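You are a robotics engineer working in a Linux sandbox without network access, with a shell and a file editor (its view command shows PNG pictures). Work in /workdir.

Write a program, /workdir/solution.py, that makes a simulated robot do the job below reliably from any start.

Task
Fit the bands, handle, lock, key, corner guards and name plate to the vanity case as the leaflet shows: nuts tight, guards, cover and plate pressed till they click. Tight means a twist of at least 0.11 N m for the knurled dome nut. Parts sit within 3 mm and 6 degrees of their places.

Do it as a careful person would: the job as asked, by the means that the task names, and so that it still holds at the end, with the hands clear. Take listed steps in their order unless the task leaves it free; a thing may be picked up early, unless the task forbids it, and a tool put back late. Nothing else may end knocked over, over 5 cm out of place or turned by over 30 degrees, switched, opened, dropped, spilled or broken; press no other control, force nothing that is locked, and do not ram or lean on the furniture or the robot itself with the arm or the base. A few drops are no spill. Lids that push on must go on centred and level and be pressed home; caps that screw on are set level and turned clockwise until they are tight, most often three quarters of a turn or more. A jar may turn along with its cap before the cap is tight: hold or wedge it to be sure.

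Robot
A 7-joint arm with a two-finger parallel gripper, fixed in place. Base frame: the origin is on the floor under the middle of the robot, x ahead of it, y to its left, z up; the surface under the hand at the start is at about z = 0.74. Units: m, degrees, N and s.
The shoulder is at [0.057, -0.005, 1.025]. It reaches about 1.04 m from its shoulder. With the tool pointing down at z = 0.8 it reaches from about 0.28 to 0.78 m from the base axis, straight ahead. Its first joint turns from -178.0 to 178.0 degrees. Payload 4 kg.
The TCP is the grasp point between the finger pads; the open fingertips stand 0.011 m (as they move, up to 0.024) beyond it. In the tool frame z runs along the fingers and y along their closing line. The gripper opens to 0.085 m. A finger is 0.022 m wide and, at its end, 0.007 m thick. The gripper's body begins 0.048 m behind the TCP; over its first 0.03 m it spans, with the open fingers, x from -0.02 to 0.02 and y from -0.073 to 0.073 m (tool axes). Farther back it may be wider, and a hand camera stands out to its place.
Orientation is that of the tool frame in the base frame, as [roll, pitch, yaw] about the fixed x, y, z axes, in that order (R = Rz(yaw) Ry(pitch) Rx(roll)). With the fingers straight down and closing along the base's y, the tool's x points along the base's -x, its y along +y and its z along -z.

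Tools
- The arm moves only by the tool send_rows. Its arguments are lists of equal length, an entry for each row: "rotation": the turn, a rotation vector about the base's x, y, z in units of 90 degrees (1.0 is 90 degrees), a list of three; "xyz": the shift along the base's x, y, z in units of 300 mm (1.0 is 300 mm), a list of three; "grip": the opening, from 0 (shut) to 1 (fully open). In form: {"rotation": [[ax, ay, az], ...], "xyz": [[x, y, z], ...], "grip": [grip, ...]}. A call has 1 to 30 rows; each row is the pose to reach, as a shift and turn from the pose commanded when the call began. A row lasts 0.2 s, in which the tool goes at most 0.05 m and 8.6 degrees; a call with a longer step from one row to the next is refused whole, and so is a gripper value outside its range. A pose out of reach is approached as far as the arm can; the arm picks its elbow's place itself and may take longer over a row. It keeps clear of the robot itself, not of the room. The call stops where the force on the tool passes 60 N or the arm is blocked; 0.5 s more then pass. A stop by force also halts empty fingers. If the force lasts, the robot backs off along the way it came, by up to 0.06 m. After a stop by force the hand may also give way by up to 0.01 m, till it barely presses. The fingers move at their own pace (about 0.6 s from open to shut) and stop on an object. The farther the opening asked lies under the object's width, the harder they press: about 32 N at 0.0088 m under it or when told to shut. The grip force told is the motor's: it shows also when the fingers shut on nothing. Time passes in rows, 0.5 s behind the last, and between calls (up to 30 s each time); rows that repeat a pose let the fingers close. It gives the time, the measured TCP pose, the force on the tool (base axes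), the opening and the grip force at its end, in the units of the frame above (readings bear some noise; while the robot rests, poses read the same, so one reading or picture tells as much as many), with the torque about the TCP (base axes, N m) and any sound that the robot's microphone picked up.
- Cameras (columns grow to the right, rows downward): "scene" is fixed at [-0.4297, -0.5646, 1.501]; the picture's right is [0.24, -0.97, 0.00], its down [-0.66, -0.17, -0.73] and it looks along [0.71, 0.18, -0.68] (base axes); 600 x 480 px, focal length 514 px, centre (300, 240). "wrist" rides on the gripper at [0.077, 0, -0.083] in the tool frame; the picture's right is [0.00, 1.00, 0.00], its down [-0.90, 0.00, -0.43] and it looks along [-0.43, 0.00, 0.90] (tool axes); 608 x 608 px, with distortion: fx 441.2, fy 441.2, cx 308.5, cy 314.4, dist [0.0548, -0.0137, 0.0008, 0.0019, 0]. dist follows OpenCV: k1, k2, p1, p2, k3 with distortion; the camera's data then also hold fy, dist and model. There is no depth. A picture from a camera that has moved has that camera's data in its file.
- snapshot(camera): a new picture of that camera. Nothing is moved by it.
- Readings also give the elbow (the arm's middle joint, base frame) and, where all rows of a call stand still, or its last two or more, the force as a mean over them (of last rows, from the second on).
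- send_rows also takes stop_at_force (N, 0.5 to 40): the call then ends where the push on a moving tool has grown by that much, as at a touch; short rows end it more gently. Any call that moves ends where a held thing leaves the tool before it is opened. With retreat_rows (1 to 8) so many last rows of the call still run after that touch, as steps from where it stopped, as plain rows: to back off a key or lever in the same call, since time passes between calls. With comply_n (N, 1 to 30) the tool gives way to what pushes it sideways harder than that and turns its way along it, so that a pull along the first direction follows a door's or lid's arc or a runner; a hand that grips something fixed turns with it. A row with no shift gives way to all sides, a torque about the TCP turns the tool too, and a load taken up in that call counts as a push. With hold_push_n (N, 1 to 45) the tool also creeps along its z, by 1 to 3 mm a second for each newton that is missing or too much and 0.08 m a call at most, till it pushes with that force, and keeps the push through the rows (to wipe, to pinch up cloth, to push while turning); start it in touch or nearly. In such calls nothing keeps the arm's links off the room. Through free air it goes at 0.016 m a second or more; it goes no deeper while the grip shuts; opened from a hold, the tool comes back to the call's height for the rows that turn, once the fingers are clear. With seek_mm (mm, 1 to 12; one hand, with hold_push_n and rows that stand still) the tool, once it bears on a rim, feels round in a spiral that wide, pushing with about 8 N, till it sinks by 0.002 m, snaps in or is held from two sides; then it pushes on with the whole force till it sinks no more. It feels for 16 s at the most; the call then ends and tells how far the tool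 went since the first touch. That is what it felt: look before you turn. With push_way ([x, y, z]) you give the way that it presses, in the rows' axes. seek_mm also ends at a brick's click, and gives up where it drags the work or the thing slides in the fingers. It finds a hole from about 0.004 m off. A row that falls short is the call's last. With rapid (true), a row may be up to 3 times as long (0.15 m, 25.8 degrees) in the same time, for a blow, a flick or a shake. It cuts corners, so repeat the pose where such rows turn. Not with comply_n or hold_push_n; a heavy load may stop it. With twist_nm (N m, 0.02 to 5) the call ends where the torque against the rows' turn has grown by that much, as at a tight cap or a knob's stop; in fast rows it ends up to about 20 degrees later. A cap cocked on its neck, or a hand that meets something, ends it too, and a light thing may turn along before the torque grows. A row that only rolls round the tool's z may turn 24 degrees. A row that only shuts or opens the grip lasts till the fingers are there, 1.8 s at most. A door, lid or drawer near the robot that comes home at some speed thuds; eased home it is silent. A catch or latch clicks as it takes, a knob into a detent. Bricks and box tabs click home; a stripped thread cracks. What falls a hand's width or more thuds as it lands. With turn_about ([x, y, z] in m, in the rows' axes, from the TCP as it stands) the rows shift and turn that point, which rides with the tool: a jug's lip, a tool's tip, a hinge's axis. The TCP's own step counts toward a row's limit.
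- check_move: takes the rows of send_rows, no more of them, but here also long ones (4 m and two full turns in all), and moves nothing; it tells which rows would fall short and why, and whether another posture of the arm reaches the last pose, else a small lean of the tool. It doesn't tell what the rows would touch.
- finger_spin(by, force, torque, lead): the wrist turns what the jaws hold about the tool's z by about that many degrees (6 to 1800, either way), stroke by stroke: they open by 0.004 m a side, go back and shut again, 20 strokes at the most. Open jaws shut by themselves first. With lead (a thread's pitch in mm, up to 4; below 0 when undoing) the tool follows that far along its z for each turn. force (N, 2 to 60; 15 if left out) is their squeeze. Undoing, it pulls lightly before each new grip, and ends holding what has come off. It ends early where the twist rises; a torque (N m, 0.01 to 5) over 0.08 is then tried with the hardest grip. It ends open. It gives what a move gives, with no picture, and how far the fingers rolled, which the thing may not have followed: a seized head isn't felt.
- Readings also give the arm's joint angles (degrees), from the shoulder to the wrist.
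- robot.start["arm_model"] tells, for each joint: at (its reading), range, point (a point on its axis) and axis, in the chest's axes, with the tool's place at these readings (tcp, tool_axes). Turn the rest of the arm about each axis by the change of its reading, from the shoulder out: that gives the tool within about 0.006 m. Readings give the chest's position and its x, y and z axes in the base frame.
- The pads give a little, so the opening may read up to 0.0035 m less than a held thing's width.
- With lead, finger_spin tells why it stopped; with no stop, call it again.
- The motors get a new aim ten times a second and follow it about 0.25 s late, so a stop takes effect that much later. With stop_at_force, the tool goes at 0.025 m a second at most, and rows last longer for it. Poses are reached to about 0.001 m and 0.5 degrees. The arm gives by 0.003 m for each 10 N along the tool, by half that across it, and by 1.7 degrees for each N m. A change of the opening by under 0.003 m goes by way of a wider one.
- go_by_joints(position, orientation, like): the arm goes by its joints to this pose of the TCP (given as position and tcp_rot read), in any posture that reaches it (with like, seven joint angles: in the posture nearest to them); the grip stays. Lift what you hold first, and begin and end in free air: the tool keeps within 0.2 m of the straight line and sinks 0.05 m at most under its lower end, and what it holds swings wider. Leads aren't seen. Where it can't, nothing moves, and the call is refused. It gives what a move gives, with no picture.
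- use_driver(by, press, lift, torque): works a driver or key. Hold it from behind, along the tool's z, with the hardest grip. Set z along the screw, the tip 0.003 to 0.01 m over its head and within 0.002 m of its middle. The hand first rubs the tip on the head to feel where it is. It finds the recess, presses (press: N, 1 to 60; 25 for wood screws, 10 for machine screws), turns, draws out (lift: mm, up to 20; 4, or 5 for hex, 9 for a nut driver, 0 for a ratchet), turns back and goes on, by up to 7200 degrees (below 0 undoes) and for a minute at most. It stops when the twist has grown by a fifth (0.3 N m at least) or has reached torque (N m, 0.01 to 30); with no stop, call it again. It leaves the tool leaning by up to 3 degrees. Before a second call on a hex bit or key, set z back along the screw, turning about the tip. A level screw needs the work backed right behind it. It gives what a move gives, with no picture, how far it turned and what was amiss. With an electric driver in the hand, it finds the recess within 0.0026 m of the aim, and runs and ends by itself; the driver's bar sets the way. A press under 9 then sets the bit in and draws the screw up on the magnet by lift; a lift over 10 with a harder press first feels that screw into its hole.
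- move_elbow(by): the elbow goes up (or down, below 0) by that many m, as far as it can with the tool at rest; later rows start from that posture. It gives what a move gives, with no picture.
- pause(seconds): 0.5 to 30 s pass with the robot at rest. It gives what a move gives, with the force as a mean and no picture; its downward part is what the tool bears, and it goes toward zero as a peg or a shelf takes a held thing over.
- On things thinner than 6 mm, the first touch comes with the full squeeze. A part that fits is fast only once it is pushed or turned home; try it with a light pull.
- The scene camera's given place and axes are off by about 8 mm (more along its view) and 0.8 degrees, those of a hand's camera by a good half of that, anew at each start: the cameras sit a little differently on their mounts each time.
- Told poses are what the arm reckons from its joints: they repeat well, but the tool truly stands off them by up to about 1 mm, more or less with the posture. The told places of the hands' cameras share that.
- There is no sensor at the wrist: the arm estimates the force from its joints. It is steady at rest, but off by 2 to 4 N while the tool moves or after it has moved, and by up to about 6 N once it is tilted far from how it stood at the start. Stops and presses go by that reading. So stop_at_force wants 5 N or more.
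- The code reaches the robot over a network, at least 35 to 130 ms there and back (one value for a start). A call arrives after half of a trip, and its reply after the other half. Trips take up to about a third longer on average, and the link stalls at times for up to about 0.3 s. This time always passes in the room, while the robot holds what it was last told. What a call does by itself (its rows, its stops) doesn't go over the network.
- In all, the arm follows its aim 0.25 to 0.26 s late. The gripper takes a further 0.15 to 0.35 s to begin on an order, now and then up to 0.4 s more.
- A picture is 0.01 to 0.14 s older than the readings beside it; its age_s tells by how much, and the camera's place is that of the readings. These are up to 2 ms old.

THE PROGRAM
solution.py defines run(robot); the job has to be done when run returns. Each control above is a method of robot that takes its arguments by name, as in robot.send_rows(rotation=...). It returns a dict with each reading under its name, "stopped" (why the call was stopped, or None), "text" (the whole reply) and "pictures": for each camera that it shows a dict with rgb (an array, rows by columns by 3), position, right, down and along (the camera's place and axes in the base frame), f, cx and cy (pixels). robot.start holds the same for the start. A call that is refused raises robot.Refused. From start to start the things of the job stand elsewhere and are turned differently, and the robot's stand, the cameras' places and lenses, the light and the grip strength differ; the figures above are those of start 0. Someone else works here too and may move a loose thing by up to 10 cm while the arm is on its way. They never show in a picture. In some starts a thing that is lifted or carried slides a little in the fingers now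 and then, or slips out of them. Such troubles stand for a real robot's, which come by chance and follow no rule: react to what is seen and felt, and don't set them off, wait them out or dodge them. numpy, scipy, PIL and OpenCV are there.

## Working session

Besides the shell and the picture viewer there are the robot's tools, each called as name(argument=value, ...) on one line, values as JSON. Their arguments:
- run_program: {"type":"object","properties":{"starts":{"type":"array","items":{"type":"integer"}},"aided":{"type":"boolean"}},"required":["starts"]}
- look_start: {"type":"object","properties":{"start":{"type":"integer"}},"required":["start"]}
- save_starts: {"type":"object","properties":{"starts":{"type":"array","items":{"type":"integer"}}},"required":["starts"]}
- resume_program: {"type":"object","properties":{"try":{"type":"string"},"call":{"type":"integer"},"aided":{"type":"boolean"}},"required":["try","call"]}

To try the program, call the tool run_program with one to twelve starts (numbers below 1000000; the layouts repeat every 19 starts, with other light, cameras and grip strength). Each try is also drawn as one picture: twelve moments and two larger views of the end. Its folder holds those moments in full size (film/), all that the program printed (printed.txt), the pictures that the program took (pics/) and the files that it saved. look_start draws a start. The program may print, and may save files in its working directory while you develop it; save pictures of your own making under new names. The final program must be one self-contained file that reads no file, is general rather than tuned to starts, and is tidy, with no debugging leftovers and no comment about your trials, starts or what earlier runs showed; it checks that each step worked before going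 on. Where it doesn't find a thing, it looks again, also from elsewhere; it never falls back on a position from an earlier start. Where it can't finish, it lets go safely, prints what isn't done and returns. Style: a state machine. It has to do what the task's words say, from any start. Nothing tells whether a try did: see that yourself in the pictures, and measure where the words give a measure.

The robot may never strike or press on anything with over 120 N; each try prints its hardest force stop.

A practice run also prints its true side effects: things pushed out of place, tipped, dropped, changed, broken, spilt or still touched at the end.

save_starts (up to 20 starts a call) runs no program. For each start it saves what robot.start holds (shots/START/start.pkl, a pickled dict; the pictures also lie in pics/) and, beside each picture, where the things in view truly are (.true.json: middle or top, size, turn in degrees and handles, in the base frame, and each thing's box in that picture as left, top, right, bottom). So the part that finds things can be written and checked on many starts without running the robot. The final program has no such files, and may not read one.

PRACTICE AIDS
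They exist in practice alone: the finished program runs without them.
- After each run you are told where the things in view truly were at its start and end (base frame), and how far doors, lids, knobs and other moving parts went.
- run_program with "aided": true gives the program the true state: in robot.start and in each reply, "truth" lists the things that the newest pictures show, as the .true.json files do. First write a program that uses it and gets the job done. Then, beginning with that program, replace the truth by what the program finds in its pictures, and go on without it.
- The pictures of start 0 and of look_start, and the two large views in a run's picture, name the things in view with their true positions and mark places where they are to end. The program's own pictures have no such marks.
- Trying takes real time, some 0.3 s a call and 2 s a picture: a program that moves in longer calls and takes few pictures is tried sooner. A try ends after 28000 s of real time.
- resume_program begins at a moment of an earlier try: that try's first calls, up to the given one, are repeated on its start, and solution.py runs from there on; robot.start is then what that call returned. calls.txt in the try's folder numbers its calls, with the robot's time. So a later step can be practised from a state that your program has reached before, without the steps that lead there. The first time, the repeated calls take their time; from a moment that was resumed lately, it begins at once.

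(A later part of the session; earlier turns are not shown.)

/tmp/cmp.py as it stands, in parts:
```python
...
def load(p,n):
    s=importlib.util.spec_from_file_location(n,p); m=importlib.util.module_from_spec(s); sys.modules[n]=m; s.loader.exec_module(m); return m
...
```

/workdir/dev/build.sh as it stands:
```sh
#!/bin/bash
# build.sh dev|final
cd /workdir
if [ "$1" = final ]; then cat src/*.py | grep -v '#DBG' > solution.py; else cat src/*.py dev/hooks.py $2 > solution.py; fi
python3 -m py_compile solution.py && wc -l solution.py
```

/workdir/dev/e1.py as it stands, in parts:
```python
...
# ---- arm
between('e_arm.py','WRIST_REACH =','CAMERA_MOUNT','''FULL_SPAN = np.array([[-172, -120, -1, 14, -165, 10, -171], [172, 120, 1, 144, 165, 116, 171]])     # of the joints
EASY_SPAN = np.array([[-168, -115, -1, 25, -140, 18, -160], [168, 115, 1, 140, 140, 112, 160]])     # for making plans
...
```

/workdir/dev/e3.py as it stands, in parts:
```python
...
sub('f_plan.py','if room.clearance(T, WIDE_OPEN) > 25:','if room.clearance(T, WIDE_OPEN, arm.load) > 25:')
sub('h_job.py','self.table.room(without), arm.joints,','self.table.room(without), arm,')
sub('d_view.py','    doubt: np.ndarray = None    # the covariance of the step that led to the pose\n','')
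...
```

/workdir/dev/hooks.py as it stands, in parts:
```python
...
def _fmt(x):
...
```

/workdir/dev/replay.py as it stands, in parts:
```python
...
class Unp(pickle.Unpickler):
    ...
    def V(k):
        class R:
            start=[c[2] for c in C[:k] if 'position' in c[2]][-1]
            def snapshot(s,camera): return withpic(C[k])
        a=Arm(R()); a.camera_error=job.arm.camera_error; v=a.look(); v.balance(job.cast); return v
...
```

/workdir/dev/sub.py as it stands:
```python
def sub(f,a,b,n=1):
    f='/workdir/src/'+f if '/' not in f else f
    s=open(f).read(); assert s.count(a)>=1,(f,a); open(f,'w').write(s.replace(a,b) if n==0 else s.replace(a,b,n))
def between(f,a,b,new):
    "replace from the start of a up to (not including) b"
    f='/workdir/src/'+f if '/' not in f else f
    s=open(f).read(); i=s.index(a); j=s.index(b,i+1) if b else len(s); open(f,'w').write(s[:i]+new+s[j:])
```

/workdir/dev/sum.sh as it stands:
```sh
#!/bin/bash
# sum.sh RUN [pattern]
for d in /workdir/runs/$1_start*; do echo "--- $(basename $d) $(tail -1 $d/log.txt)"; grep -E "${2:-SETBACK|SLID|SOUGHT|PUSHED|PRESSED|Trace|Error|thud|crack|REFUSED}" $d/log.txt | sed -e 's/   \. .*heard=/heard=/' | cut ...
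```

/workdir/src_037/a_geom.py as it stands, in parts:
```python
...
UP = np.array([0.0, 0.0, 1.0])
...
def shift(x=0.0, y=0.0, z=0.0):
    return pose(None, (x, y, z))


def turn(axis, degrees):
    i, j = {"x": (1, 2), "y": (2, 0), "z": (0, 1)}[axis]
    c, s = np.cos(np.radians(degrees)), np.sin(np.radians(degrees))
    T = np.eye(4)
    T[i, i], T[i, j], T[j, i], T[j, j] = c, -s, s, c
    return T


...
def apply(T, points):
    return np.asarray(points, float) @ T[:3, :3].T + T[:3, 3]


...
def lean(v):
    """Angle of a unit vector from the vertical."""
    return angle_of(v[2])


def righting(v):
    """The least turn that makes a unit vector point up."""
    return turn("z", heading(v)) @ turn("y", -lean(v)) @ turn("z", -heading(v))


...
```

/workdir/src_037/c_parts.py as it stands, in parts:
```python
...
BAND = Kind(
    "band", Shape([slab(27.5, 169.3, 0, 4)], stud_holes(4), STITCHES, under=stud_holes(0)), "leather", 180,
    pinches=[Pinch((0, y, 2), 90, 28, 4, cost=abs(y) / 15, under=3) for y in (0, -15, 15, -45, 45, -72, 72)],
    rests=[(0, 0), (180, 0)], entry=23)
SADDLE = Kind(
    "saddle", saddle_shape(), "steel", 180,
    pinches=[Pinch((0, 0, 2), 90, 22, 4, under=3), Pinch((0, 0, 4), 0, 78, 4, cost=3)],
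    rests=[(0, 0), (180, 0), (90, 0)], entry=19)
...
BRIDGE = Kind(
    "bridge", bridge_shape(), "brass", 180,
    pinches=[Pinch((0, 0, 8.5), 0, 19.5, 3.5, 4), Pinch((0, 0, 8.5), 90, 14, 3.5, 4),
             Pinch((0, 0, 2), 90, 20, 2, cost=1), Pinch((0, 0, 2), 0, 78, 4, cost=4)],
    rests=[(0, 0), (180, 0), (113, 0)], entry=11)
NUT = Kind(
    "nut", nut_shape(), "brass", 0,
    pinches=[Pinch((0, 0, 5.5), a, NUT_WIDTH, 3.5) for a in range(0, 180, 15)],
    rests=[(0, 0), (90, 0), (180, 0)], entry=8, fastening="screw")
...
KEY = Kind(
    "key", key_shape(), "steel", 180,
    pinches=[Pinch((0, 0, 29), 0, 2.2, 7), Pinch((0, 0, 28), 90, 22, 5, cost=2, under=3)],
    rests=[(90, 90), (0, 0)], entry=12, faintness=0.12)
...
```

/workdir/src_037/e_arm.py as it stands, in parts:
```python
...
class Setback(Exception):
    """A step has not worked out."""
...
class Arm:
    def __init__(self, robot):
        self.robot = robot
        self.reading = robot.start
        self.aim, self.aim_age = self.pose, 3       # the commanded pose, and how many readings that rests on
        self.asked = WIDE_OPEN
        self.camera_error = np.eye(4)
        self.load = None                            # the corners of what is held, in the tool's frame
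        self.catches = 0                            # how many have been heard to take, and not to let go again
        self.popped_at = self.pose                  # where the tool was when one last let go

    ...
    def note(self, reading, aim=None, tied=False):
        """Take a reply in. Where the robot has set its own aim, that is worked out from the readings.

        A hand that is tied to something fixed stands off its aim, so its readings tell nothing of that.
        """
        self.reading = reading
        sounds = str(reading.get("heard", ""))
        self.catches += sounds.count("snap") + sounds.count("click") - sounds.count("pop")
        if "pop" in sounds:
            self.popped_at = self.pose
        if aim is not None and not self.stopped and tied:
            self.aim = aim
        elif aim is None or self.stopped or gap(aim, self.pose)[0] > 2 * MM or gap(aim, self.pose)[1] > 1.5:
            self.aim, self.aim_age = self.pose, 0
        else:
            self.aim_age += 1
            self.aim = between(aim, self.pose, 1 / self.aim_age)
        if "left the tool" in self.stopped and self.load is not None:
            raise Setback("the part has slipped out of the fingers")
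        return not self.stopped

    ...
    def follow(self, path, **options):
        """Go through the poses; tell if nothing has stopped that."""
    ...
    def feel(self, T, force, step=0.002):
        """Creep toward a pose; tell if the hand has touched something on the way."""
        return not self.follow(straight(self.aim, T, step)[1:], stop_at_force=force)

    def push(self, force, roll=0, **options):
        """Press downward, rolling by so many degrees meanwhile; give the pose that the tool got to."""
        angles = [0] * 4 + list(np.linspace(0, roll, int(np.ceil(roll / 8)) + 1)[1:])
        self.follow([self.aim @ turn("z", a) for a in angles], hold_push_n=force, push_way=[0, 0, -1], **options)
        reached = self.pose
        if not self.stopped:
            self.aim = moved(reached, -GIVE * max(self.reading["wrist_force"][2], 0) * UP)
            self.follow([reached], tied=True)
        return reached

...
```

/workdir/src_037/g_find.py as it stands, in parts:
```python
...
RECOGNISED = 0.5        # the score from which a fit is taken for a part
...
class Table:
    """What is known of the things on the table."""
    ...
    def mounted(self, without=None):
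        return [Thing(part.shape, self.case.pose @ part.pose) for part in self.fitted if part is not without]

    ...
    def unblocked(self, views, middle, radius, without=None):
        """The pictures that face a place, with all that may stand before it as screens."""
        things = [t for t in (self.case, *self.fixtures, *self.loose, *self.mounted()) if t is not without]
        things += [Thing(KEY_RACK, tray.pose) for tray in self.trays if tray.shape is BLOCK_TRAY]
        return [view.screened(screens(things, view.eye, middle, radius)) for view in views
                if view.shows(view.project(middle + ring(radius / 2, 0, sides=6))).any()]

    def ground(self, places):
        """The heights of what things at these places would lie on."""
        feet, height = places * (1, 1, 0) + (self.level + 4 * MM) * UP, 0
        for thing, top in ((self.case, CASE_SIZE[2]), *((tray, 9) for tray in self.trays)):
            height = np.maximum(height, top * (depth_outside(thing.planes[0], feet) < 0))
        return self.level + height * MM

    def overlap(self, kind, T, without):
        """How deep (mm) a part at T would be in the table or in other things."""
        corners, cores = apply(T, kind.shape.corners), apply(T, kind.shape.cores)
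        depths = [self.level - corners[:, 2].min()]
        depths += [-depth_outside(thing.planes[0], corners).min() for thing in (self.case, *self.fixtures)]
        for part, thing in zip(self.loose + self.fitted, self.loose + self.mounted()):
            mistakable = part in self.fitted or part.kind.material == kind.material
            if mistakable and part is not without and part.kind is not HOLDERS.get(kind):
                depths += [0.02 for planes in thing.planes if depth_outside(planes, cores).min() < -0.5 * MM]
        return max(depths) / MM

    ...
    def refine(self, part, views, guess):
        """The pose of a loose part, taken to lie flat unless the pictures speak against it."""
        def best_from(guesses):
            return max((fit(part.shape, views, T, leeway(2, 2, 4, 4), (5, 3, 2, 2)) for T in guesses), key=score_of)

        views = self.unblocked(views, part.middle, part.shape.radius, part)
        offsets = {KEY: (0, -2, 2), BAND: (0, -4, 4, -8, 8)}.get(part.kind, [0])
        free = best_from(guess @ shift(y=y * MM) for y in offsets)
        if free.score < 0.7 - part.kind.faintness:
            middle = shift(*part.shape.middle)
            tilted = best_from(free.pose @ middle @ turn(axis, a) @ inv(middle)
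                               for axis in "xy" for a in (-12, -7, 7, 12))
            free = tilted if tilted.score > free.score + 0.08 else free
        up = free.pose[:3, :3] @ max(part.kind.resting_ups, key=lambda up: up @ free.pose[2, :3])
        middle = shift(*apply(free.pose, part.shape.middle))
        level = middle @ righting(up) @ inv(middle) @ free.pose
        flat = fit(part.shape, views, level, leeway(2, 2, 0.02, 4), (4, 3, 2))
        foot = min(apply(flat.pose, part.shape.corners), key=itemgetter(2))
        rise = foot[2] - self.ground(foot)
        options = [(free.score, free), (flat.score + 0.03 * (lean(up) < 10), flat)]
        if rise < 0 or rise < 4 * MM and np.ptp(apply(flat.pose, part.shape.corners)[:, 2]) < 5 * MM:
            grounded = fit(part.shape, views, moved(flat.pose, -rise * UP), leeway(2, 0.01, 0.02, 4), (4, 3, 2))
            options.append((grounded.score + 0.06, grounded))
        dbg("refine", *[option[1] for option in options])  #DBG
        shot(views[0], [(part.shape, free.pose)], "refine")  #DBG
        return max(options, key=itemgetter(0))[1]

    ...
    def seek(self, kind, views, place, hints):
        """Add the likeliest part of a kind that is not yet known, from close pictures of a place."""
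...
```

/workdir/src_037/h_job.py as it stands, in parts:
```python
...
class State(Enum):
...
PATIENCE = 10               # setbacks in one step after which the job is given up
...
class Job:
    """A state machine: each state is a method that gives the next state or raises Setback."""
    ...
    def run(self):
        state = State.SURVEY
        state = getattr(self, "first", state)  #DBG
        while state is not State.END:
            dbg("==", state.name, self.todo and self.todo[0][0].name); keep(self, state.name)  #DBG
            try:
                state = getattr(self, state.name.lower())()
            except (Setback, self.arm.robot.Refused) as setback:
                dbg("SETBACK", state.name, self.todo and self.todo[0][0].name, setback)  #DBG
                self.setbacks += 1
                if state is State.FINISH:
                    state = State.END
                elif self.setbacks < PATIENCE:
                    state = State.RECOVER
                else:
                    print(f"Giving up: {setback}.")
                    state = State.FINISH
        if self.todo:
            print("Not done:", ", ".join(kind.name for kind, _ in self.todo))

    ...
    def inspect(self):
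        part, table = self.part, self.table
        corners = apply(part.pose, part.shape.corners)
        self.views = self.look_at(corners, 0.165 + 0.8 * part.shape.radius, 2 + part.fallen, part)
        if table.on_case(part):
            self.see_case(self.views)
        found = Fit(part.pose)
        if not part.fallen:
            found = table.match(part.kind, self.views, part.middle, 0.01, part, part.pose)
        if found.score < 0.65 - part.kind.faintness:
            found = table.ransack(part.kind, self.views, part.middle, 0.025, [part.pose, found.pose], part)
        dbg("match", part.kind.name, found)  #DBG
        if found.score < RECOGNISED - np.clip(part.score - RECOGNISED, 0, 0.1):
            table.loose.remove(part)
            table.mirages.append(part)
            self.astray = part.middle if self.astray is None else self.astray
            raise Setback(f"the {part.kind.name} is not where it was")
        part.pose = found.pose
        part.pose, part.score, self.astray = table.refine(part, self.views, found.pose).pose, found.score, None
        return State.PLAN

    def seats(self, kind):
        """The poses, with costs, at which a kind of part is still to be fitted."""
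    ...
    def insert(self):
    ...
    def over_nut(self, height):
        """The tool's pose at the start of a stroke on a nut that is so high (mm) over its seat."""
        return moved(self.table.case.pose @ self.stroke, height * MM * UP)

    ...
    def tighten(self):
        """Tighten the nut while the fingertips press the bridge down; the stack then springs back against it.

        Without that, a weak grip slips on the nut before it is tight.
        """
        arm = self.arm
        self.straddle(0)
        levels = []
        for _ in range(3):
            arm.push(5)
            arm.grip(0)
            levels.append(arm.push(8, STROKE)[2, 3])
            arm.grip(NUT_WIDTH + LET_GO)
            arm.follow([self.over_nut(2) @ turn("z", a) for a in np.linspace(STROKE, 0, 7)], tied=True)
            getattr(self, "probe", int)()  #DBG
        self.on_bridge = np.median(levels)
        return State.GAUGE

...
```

```bash
cd /workdir && dev/G.sh 037/51 908 935 'held|holder|lowered|SOUGHT|seated|fitted|seek|SLID' 230; dev/G.sh 028/47 985 1005 'held|holder|lowered|SOUGHT|seated|fitted|seek|SLID' 150; grep -n "KEY" src/c_parts.py | cut -c1-170; sed -n 139,149p src/g_find.py
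```

```text
918 held edge on 0 
918 holder Fit(0.69 210 [372.8 -404.9 824.6 y122.2 t0.0]) [-0.03 0.05 -0.00 | 0.0 0.0 -0.3] [-0.30 -0.05 0.11 | -0.0 -0.1 0.4]
921 held edge on 0 
921 holder Fit(0.49 194 [372.8 -404.5 824.4 y122.8 t0.0]) [0.24 -0.03 0.00 | 0.0 0.0 0.3] [-0.30 -0.05 0.11 | -0.0 -0.1 0.4]
923 lowered key [-0.37 0.04 8.80 | -0.2 0.0 -0.1] False stopped in row 7: th
924    . send_rows 4 {'hold_push_n': 8, 'push_way': [0, 0, -1], 'seek_mm': 3} w2.5 F [ 0.3 -2.3  5.6] Mz -0.250 z877.7 q -52,36,0,88,0,55,-4  the tool went since the first touch=[-0.0011, 02, -0.0014]
925 SOUGHT key [-1.50 -0.39 -1.90 | 0.1 -0.3 0.1] False 
926 held edge on 0 
926 seated [-1.50 -0.39 -1.90 | 0.1 -0.3 0.1]
933 fitted key Fit(0.79 436 [372.0 -404.8 833.4 y-57.5 t0.0]) [-0.13 -0.80 0.43 | 0.0 0.0 0.1]
995 held edge on 0 
995 holder Fit(0.81 209 [476.8 117.2 826.7 y20.1 t0.0]) [0.03 0.05 -0.00 | -0.0 -0.0 -0.1] [0.34 0.12 0.16 | 0.3 -0.0 0.3]
998 held edge on 0 
998 holder Fit(0.72 194 [477.0 117.6 826.3 y20.2 t0.0]) [0.36 0.07 -0.00 | -0.0 0.0 0.0] [0.34 0.12 0.16 | 0.3 -0.0 0.3]
1000 lowered key [0.22 -0.06 12.14 | 0.0 0.0 0.1] 0 stopped in row 4: th
1001    . send_rows 4 {'hold_push_n': 8, 'push_way': [0, 0, -1], 'seek_mm': 3} w2.4 F [-0.5  2.5  0.5] Mz -0.160 z884.0 q 14,26,0,105,0,46,5 in row 4:
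1001 SOUGHT key [-1.11 -1.91 2.76 | 0.3 -1.7 0.1] 0 stopped in row 4: it sank and bears again, or is held from two sides; the commanded pose is now th
1002 held edge on 0 
1002 seated [-1.11 -1.91 2.76 | 0.3 -1.7 0.1]
186:KEY = Kind(
210:KEY_STAND = (74.65, -9.8)
211:KEY_RACK = Shape([slab(29.5, 6.15, 9, 21, KEY_STAND[0], KEY_STAND[1] + y) for y in (-4.8, 4.8)], spacing=3)
212:BLOCK_TRAY = Shape([BOARD, slab(139, 13.6, 9, 18, -40, 57.1), *(solid / MM for solid in KEY_RACK.solids)]
218:KEY_LEANINGS = [shift(z=5 * MM) @ turn("x", a) @ shift(z=-5 * MM) for a in (0, -3.5, 3.5)]     # in its slot
219:HOLDERS = {HANDLE: SADDLE, KEY: BARREL}     # parts that go into other parts, which have some play
226:TRAY_SEATS = {KEY: seat(*KEY_STAND, 9), PLATE: seat(-40, 57.1, 18)}     # on the tray with the blocks
236:    + [(KEY, seat(0, LOCK_Y, 9))])
class Part(Thing):
    kind: Kind = None
    score: float = 0.0
    failed: list = field(default_factory=list)      # the grasps that have not worked
    place: np.ndarray = None                        # its seat in the case's frame
    fallen: bool = False                            # whether it may lie in any way and on anything
    shifts: int = 0                                 # how often it has been moved so as to be taken anew
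    turned_by: Grasp = None                         # the grasp with which it has just been set aside


@dataclass
```

```bash
cd /workdir
cat > /tmp/e.py <<'EOF'
import sys; sys.path.insert(0,'/workdir/dev')
from sub import *
import os; os.chdir('/workdir')
print(open('dev/sub.py').read())
EOF
python3 /tmp/e.py; cat dev/x_lock.py | head -20; sed -n 226,238p src/c_parts.py; grep -n "def righting" -A6 src/a_geom.py; grep -n "^RECOGNISED" src/*.py
```

```text
def sub(f,a,b,n=1):
    f='/workdir/src/'+f if '/' not in f else f
    s=open(f).read(); assert s.count(a)>=1,(f,a); open(f,'w').write(s.replace(a,b) if n==0 else s.replace(a,b,n))
def between(f,a,b,new):
    "replace from the start of a up to (not including) b"
    f='/workdir/src/'+f if '/' not in f else f
    s=open(f).read(); i=s.index(a); j=s.index(b,i+1) if b else len(s); open(f,'w').write(s[:i]+new+s[j:])

_init = Job.__init__
def _new(self, robot):
    _init(self, robot); self.todo = self.todo[-4:]
Job.__init__ = _new
TRAY_SEATS = {KEY: seat(*KEY_STAND, 9), PLATE: seat(-40, 57.1, 18)}     # on the tray with the blocks
LEAFLET_STEPS = (
    [(GUARD, seat(x, y, -1, spin)) for x, y, spin in ((150, 85, 0), (-150, 85, 90), (-150, -85, 180), (150, -85, 270))]
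    + [(BAND, seat(x, 0, 0)) for x in (-70, 70)]
    + [(SADDLE, seat(x, 0, 4)) for x in (-70, 70)]
    + [(HANDLE, seat(0, 0, 7.4))]
    + [(BRIDGE, seat(x, 0, 12)) for x in (-70, 70)]
    + [(NUT, seat(x, y, 16)) for x, y in STUDS]
    + [(BARREL, seat(0, LOCK_Y, 0))]
    + [(PLATE, seat(0, PLATE_Y, 0)), (COVER, seat(0, LOCK_Y, 0))]
    + [(KEY, seat(0, LOCK_Y, 9))])


92:def righting(v):
93-    """The least turn that makes a unit vector point up."""
94-    return turn("z", heading(v)) @ turn("y", -lean(v)) @ turn("z", -heading(v))
95-
96-
97-def wrap(degrees, period=360.0):
98-    return (degrees + period / 2) % period - period / 2
src/g_find.py:4:RECOGNISED = 0.5        # the score from which a fit is taken for a part
```

```bash
cd /workdir && cat > /tmp/e.py <<'EOF'
import sys; sys.path.insert(0,'/workdir/dev')
from sub import *
sub('e_arm.py','''        self.catches = 0                            # how many''','''        self.tare = 0.0                             # the upward force that has lately been read in free air
        self.catches = 0                            # how many''')
sub('e_arm.py','''            self.aim = between(aim, self.pose, 1 / self.aim_age)
''','''            self.aim = between(aim, self.pose, 1 / self.aim_age)
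            self.tare += (reading["wrist_force"][2] - self.tare) / 3
''')
sub('e_arm.py','''        self.follow([self.aim @ turn("z", a) for a in angles], hold_push_n=force, push_way=[0, 0, -1], **options)
''','''        rows, tare = [self.aim @ turn("z", a) for a in angles], float(np.clip(self.tare, 0, 6))
        self.follow(rows, hold_push_n=force + tare, push_way=[0, 0, -1], **options)
''')
sub('e_arm.py','max(self.reading["wrist_force"][2], 0) * UP','max(self.reading["wrist_force"][2] - tare, 0) * UP')
sub('h_job.py','''        for _ in range(3):
            arm.push(5)
''','''        for _ in range(3):
            arm.feel(self.over_nut(-8), 5)
            arm.push(5)
''')
sub('g_find.py','''    def overlap(self, kind, T, without):''','''    def doubles(self, kind, T):
        """Whether a part at T would be no other than one of its kind that has been fitted."""
        return any(thing.shape is kind.shape and np.linalg.norm(thing.middle - apply(T, kind.shape.middle)) < 0.01
                   for thing in self.mounted())

    def overlap(self, kind, T, without):''')
sub('g_find.py','depths = [self.level - corners[:, 2].min()]','depths = [self.level - corners[:, 2].min(), 0.02 * self.doubles(kind, T)]')
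between('h_job.py','''        if found.score < RECOGNISED - np.clip(''','''        return State.PLAN

    def seats''','''        last, part.pose = part.pose, found.pose
        recognised = found.score > RECOGNISED - np.clip(part.score - RECOGNISED, 0, 0.1)
        if recognised:
            part.pose = table.refine(part, self.views, found.pose).pose
        if not recognised or table.doubles(part.kind, part.pose):
            part.pose = last
            table.loose.remove(part)
            table.mirages.append(part)
            self.astray = part.middle if self.astray is None else self.astray
            raise Setback(f"the {part.kind.name} is not where it was")
        part.score, self.astray = found.score, None
''')
sub('g_find.py','''        views = self.unblocked(views, part.middle, part.shape.radius, part)
        offsets =''','''        views = self.unblocked(views, part.middle, part.shape.radius, part)
        if part.kind is KEY and not (part.fallen or part.shifts or part.failed) and lean(guess[:3, 2]) < 25:
            guess = shift(*part.middle) @ righting(guess[:3, 2]) @ shift(*-part.middle) @ guess     # in its rack
        offsets =''')
sub('h_job.py','''                elif self.setbacks < PATIENCE:
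                    state = State.RECOVER''','''                elif self.setbacks < PATIENCE:
                    print(f"Setback in {state.name}: {setback}.")
                    state = State.RECOVER''')
EOF
python3 /tmp/e.py && cat > dev/t61.py <<'EOF'
from replay import *
job=state('037_start46',403); T=job.table
vs=[job.V(k) for k in job.shots if 403<k<=410]
place=np.r_[job.astray[:2],T.ground(job.astray)+0.01]; print(place, len(vs))
T.seek(lib.BRIDGE,vs,place,[x for x,_ in job.seats(lib.BRIDGE)])
print([lib._fmt(p) for p in T.loose if p.kind is lib.BRIDGE])
for run in ['037_start55','037_start51','037_start39','037_start52']:
    S=pickle.load(open(f'/workdir/runs/{run}/states.pkl','rb'))
    L=open(f'/workdir/runs/{run}/log.txt').read().splitlines()
    a=int([l for l in L if '== INSPECT key' in l][0].split()[0]); b=int([l for l in L if '== PLAN key' in l][0].split()[0])
    job=state(run,a); vs=[job.V(k) for k in job.shots if a<k<=b]; print(run,job.at,lib._fmt(job.part))
    job.look_at=lambda *x,**k: vs
    job.inspect()
    k=[k for k in job.shots if k>b][0]; job.part.failed.append(0)
    job.table.refine(job.part,[job.V(k)]+vs,job.part.pose)
EOF
time ./py dev/t61.py 2>&1 | cut -c1-190
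```

```text
[ 0.46  -0.407  0.835] 3
0 0s ransack bridge Fit(0.32 804 [430.5 -401.3 837.3 y-135.3 t0.9])
0 0s ransack bridge Fit(0.91 744 [528.4 -324.8 740.4 y119.6 t5.5])
['\n   <bridge 0.91 [528.4 -324.8 740.4 y119.6 t5.5]>']
037_start55 (893, 'INSPECT') 
   <key 0.88 [436.6 -439.1 750.9 y-90.9 t0.8]>
0 0s match key Fit(0.72 283 [438.1 -433.7 751.3 y-90.9 t15.6])
0 0s refine Fit(0.79 441 [437.7 -440.0 749.3 y-89.7 t2.2]) Fit(0.69 374 [439.0 -439.5 749.0 y-90.1 t0.0]) Fit(0.67 375 [439.0 -439.7 749.6 y-90.3 t0.0])
0 0s refine Fit(0.79 615 [437.7 -440.1 749.4 y-89.9 t2.3]) Fit(0.71 601 [438.9 -439.6 749.5 y-90.1 t0.0]) Fit(0.70 602 [438.9 -439.7 749.6 y-90.1 t0.0])
037_start51 (904, 'INSPECT') 
   <key 0.76 [104.0 -594.4 748.6 y-136.2 t1.6]>
0 0s match key Fit(0.80 355 [105.3 -593.4 747.6 y-136.3 t1.8])
0 0s refine Fit(0.88 356 [105.3 -593.4 747.6 y-136.3 t1.7]) Fit(0.85 425 [105.4 -594.2 747.5 y-136.1 t0.0]) Fit(0.83 425 [105.4 -594.3 747.7 y-136.2 t0.0])
0 0s refine Fit(0.84 563 [104.8 -593.4 747.6 y-136.4 t1.8]) Fit(0.78 684 [105.4 -594.3 747.6 y-136.3 t0.0]) Fit(0.78 684 [105.4 -594.3 747.7 y-136.3 t0.0])
037_start39 (908, 'INSPECT') 
   <key 0.86 [66.4 -619.7 748.7 y-134.5 t3.9]>
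0 0s match key Fit(0.70 415 [69.1 -620.3 749.0 y44.5 t1.7])
0 0s refine Fit(0.78 413 [69.2 -620.4 749.0 y44.5 t1.6]) Fit(0.76 419 [69.4 -621.1 749.0 y44.2 t0.0])
0 0s refine Fit(0.77 645 [68.9 -620.4 749.1 y44.2 t1.7]) Fit(0.75 614 [69.5 -621.2 749.0 y43.0 t0.0])
037_start52 (1012, 'INSPECT') 
   <key 0.69 [139.7 -550.0 748.4 y-134.6 t3.0]>
0 0s match key Fit(0.75 473 [139.9 -550.2 748.8 y45.4 t1.8])
0 0s refine Fit(0.82 473 [139.8 -550.2 748.8 y45.5 t1.8]) Fit(0.80 467 [140.7 -550.8 748.7 y45.5 t0.0])
0 0s refine Fit(0.81 734 [139.6 -550.6 749.2 y45.6 t2.6]) Fit(0.75 685 [140.9 -551.1 749.1 y45.6 t0.0])
real	0m18.724s
user	0m18.975s
sys	0m0.306s
```

```bash
cd /workdir && cat > dev/x_onenut.py <<'EOF'
_init = Job.__init__
def _new(self, robot):
    _init(self, robot); self.todo = [s for s in self.todo if s[0] in (BAND, SADDLE, BRIDGE, NUT) and s[1][0, 3] < 0][:4]
Job.__init__ = _new
Job.review = lambda self: State.FINISH
EOF
dev/build.sh dev dev/x_onenut.py; python3 dev/undef.py; awk 'length>120 && !/#DBG/' src/*.py
```

```text
2764 solution.py
unused globals {'run'}
Shape []
Pinch []
Kind []
View []
Fit []
Thing []
Room []
Setback []
Arm []
Grasp []
Tumble []
Part []
Blot []
Table []
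State []
Job ['survey', 'calibrate', 'choose', 'search', 'inspect', 'plan', 'drag', 'pick', 'set_aside', 'align', 'press', 'screw', 'tighten', 'gauge', 'verify', 'recover', 'finish']
_Spy []
unused local slim {'s'}
unused local persistent_id {'s'}
```

run_program(starts=[56,44], aided=true)

```text
start 56: the program ran to its end; ended at 471 s after 218 calls; force stops 0; side effects: none; picture: runs/038_start56/film.png
truly, at the start (base frame, m): red vanity case middle [0.405, -0.322, 0.794], turned 34.0 degrees; tan leather band middle [0.581, 0.067, 0.76], turned -134.0 degrees; tan leather band middle [0.54, 0.024, 0.76], turned -134.0 degrees; tan leather handle middle [0.413, -0.019, 0.769], turned 125.0 degrees; brass handle bridge middle [0.693, 0.077, 0.746], turned 13.0 degrees; brass handle bridge middle [0.602, -0.126, 0.764], turned -134.0 degrees; steel lock barrel middle [0.337, -0.55, 0.75], turned 179.0 degrees; small case key middle [0.07, -0.551, 0.767], turned -135.0 degrees; steel handle saddle middle [0.641, -0.067, 0.762], turned -134.0 degrees; steel handle saddle middle [0.679, -0.028, 0.762], turned -134.0 degrees; brass corner guard middle [0.246, -0.391, 0.755], turned 121.0 degrees; brass corner guard middle [0.075, -0.661, 0.749], turned 126.0 degrees; knurled dome nut middle [0.185, -0.661, 0.757], turned -75.0 degrees; knurled dome nut middle [0.342, -0.615, 0.748], turned -103.0 degrees; knurled dome nut middle [0.151, -0.294, 0.748], turned 93.0 degrees; knurled dome nut middle [0.477, -0.498, 0.748], turned 139.0 degrees
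truly, at the end (base frame, m): red vanity case middle [0.404, -0.322, 0.794], turned 34.0 degrees; tan leather band middle [0.347, -0.361, 0.827], turned -146.0 degrees; tan leather band middle [0.54, 0.024, 0.76], turned -134.0 degrees; tan leather handle middle [0.413, -0.019, 0.769], turned 125.0 degrees; brass handle bridge middle [0.693, 0.077, 0.746], turned 13.0 degrees; brass handle bridge middle [0.347, -0.361, 0.843], turned -146.0 degrees; steel lock barrel middle [0.337, -0.55, 0.75], turned 179.0 degrees; small case key middle [0.07, -0.551, 0.767], turned -135.0 degrees; steel handle saddle middle [0.347, -0.361, 0.833], turned -146.0 degrees; steel handle saddle middle [0.679, -0.028, 0.762], turned -134.0 degrees; brass corner guard middle [0.246, -0.391, 0.755], turned 121.0 degrees; brass corner guard middle [0.075, -0.661, 0.749], turned 126.0 degrees; knurled dome nut middle [0.185, -0.661, 0.757], turned -75.0 degrees; knurled dome nut middle [0.342, -0.615, 0.748], turned -103.0 degrees; knurled dome nut middle [0.151, -0.294, 0.748], turned 93.0 degrees; knurled dome nut middle [0.362, -0.385, 0.849], turned -45.0 degrees

start 44: the program ran to its end; ended at 516 s after 236 calls; force stops 0; side effects: none; picture: runs/038_start44/film.png
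truly, at the start (base frame, m): red vanity case middle [0.36, -0.283, 0.794], turned -91.0 degrees; tan leather band middle [0.631, 0.012, 0.76], turned -135.0 degrees; tan leather band middle [0.589, -0.03, 0.76], turned -135.0 degrees; tan leather handle middle [0.524, -0.092, 0.782], turned -45.0 degrees; brass handle bridge middle [0.537, -0.48, 0.746], turned 150.0 degrees; brass handle bridge middle [0.791, -0.018, 0.746], turned 161.0 degrees; steel lock barrel middle [0.26, -0.474, 0.759], turned -99.0 degrees; small case key middle [0.105, -0.586, 0.767], turned -135.0 degrees; steel handle saddle middle [0.689, -0.123, 0.762], turned -135.0 degrees; steel handle saddle middle [0.728, -0.084, 0.762], turned -135.0 degrees; brass corner guard middle [0.475, -0.45, 0.749], turned 176.0 degrees; brass corner guard middle [0.05, -0.588, 0.758], turned 29.0 degrees; knurled dome nut middle [0.433, -0.62, 0.748], turned -32.0 degrees; knurled dome nut middle [0.122, -0.317, 0.748], turned -44.0 degrees; knurled dome nut middle [0.046, -0.719, 0.748], turned -128.0 degrees; knurled dome nut middle [0.373, -0.801, 0.748], turned 101.0 degrees
truly, at the end (base frame, m): red vanity case middle [0.359, -0.282, 0.794], turned -91.0 degrees; tan leather band middle [0.36, -0.212, 0.827], turned -91.0 degrees; tan leather band middle [0.589, -0.03, 0.76], turned -135.0 degrees; tan leather handle middle [0.524, -0.092, 0.782], turned -45.0 degrees; brass handle bridge middle [0.361, -0.212, 0.843], turned 89.0 degrees; brass handle bridge middle [0.791, -0.018, 0.746], turned 161.0 degrees; steel lock barrel middle [0.26, -0.474, 0.759], turned -99.0 degrees; small case key middle [0.105, -0.586, 0.767], turned -135.0 degrees; steel handle saddle middle [0.36, -0.212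, 0.833], turned -91.0 degrees; steel handle saddle middle [0.728, -0.084, 0.762], turned -135.0 degrees; brass corner guard middle [0.475, -0.45, 0.749], turned 176.0 degrees; brass corner guard middle [0.05, -0.588, 0.758], turned 29.0 degrees; knurled dome nut middle [0.332, -0.211, 0.849], turned -131.0 degrees; knurled dome nut middle [0.122, -0.317, 0.748], turned -44.0 degrees; knurled dome nut middle [0.046, -0.719, 0.748], turned -128.0 degrees; knurled dome nut middle [0.373, -0.801, 0.748], turned 101.0 degrees
```

```bash
cd /workdir; dev/sum.sh 038 'SETBACK|nut rest|Trace|Error|crack'; for s in 56 44; do awk '/== TIGHTEN/{f=1} /== VERIFY nut/{f=0} f' runs/038_start$s/log.txt | grep -E 'hold_push|stop_at|spin' | sed -E "s/^([0-9]+) [0-9]+s +\. /\1 /; s/, 'push_way.*\]\}/}/; s/ q .*//" | cut -c1-130; done
```

```text
--- 038_start44 236 516s cpu 96.142 mem (254 3425)
232 512s nut rest -0.200 True -3.049
--- 038_start56 218 471s cpu 101.855 mem (255 3262)
214 468s nut rest -0.200 True -2.770
181 send_rows 6 {'stop_at_force': 8} w23.2 F [-0.2  0.2  5.3] Mz 0.130 z868.0
182 send_rows 5 {'stop_at_force': 5} w23.2 F [-0.6 -1.7  4.5] Mz 0.120 z864.9
183 send_rows 4 {'hold_push_n': 9.30189388157874} w23.7 F [-1.1 -0.1 10. ] Mz 0.140 z864.7
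186 send_rows 10 {'hold_push_n': 12.30189388157874} w17.9 F [-1.5 -0.9 13.9] Mz 0.270 z865.0
190 send_rows 6 {'stop_at_force': 5} w22.7 F [ 0.8 -2.3  3.8] Mz 0.210 z864.7
191 send_rows 4 {'hold_push_n': 9.30189388157874} w22.7 F [-0.8 -1.   9.5] Mz 0.200 z864.7
194 send_rows 10 {'hold_push_n': 12.30189388157874} w17.3 F [-2.3  0.6 11.2] Mz 0.200 z864.9
198 send_rows 6 {'stop_at_force': 5} w23.7 F [-1.1 -1.4  4.8] Mz 0.100 z864.9
199 send_rows 4 {'hold_push_n': 9.30189388157874} w23.7 F [-1.5  0.5 10. ] Mz 0.090 z864.8
202 send_rows 10 {'hold_push_n': 12.30189388157874} w17.9 F [-0.1 -2.1 11.9] Mz 0.210 z865.0
207 finger_spin 0 {'by': 40.0, 'force': 60, 'torque': 0.12, 'lead': 0.8} w26.4 F [-0.1 -2.5  5. ] Mz 0.030 z865.3
212 send_rows 8 {'stop_at_force': 5} w0.0 F [-0.6 -1.6  5.2] Mz 0.060 z880.4
213 send_rows 4 {'hold_push_n': 8.756397280701663} w0.0 F [-1.5 -0.2  9.4] Mz 0.050 z880.4
199 send_rows 5 {'stop_at_force': 8} w22.8 F [ 1.1 -0.3  1.5] Mz 0.020 z867.8
200 send_rows 4 {'stop_at_force': 5} w22.8 F [ 1.  -0.6  2.5] Mz 0.000 z864.8
201 send_rows 4 {'hold_push_n': 5.5791463540358635} w22.8 F [ 0.1 -0.2  4.8] Mz 0.000 z864.7
204 send_rows 10 {'hold_push_n': 8.579146354035863} w17.7 F [0.  2.6 8.9] Mz 0.300 z865.0
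208 send_rows 6 {'stop_at_force': 5} w23.6 F [ 1.2 -1.1  0.2] Mz 0.230 z864.6
209 send_rows 4 {'hold_push_n': 5.5791463540358635} w23.6 F [-0.1 -0.6  6.3] Mz 0.220 z864.4
212 send_rows 10 {'hold_push_n': 8.579146354035863} w18.1 F [-0.4  1.6  7.9] Mz 0.180 z864.9
216 send_rows 6 {'stop_at_force': 5} w22.8 F [1.6 0.5 1.2] Mz 0.070 z864.6
217 send_rows 4 {'hold_push_n': 5.5791463540358635} w22.8 F [0.5 0.9 5.6] Mz 0.040 z864.6
220 send_rows 10 {'hold_push_n': 8.579146354035863} w17.3 F [-0.1  1.4  8.1] Mz 0.060 z864.8
225 finger_spin 0 {'by': 40.0, 'force': 60, 'torque': 0.12, 'lead': 0.8} w27.6 F [ 0.8  0.7 -0.6] Mz 0.040 z869.0
230 send_rows 8 {'stop_at_force': 5} w0.0 F [0.8 0.7 2.2] Mz 0.170 z880.3
231 send_rows 4 {'hold_push_n': 5.0} w0.0 F [1.8 1.7 5.8] Mz 0.150 z880.3
```

```bash
cd /workdir && dev/build.sh final && cp -r src src_039 && cp solution.py solution_039.py && grep -n "dbg\|shot(\|open(\|DBG\|getattr" solution.py
```

```text
2651 solution.py
1196:        view = View(self.robot.snapshot(camera="wrist")["pictures"]["wrist"])
2025:                state = getattr(self, state.name.lower())()
2174:        scene = View(self.arm.robot.snapshot(camera="scene")["pictures"]["scene"])
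2220:            self.reopen(min(table.pressed, key=lambda part: gap(table.case.pose @ part.pose, arm.popped_at)))
2291:    def reopen(self, part):
2592:                self.reopen(part)
```

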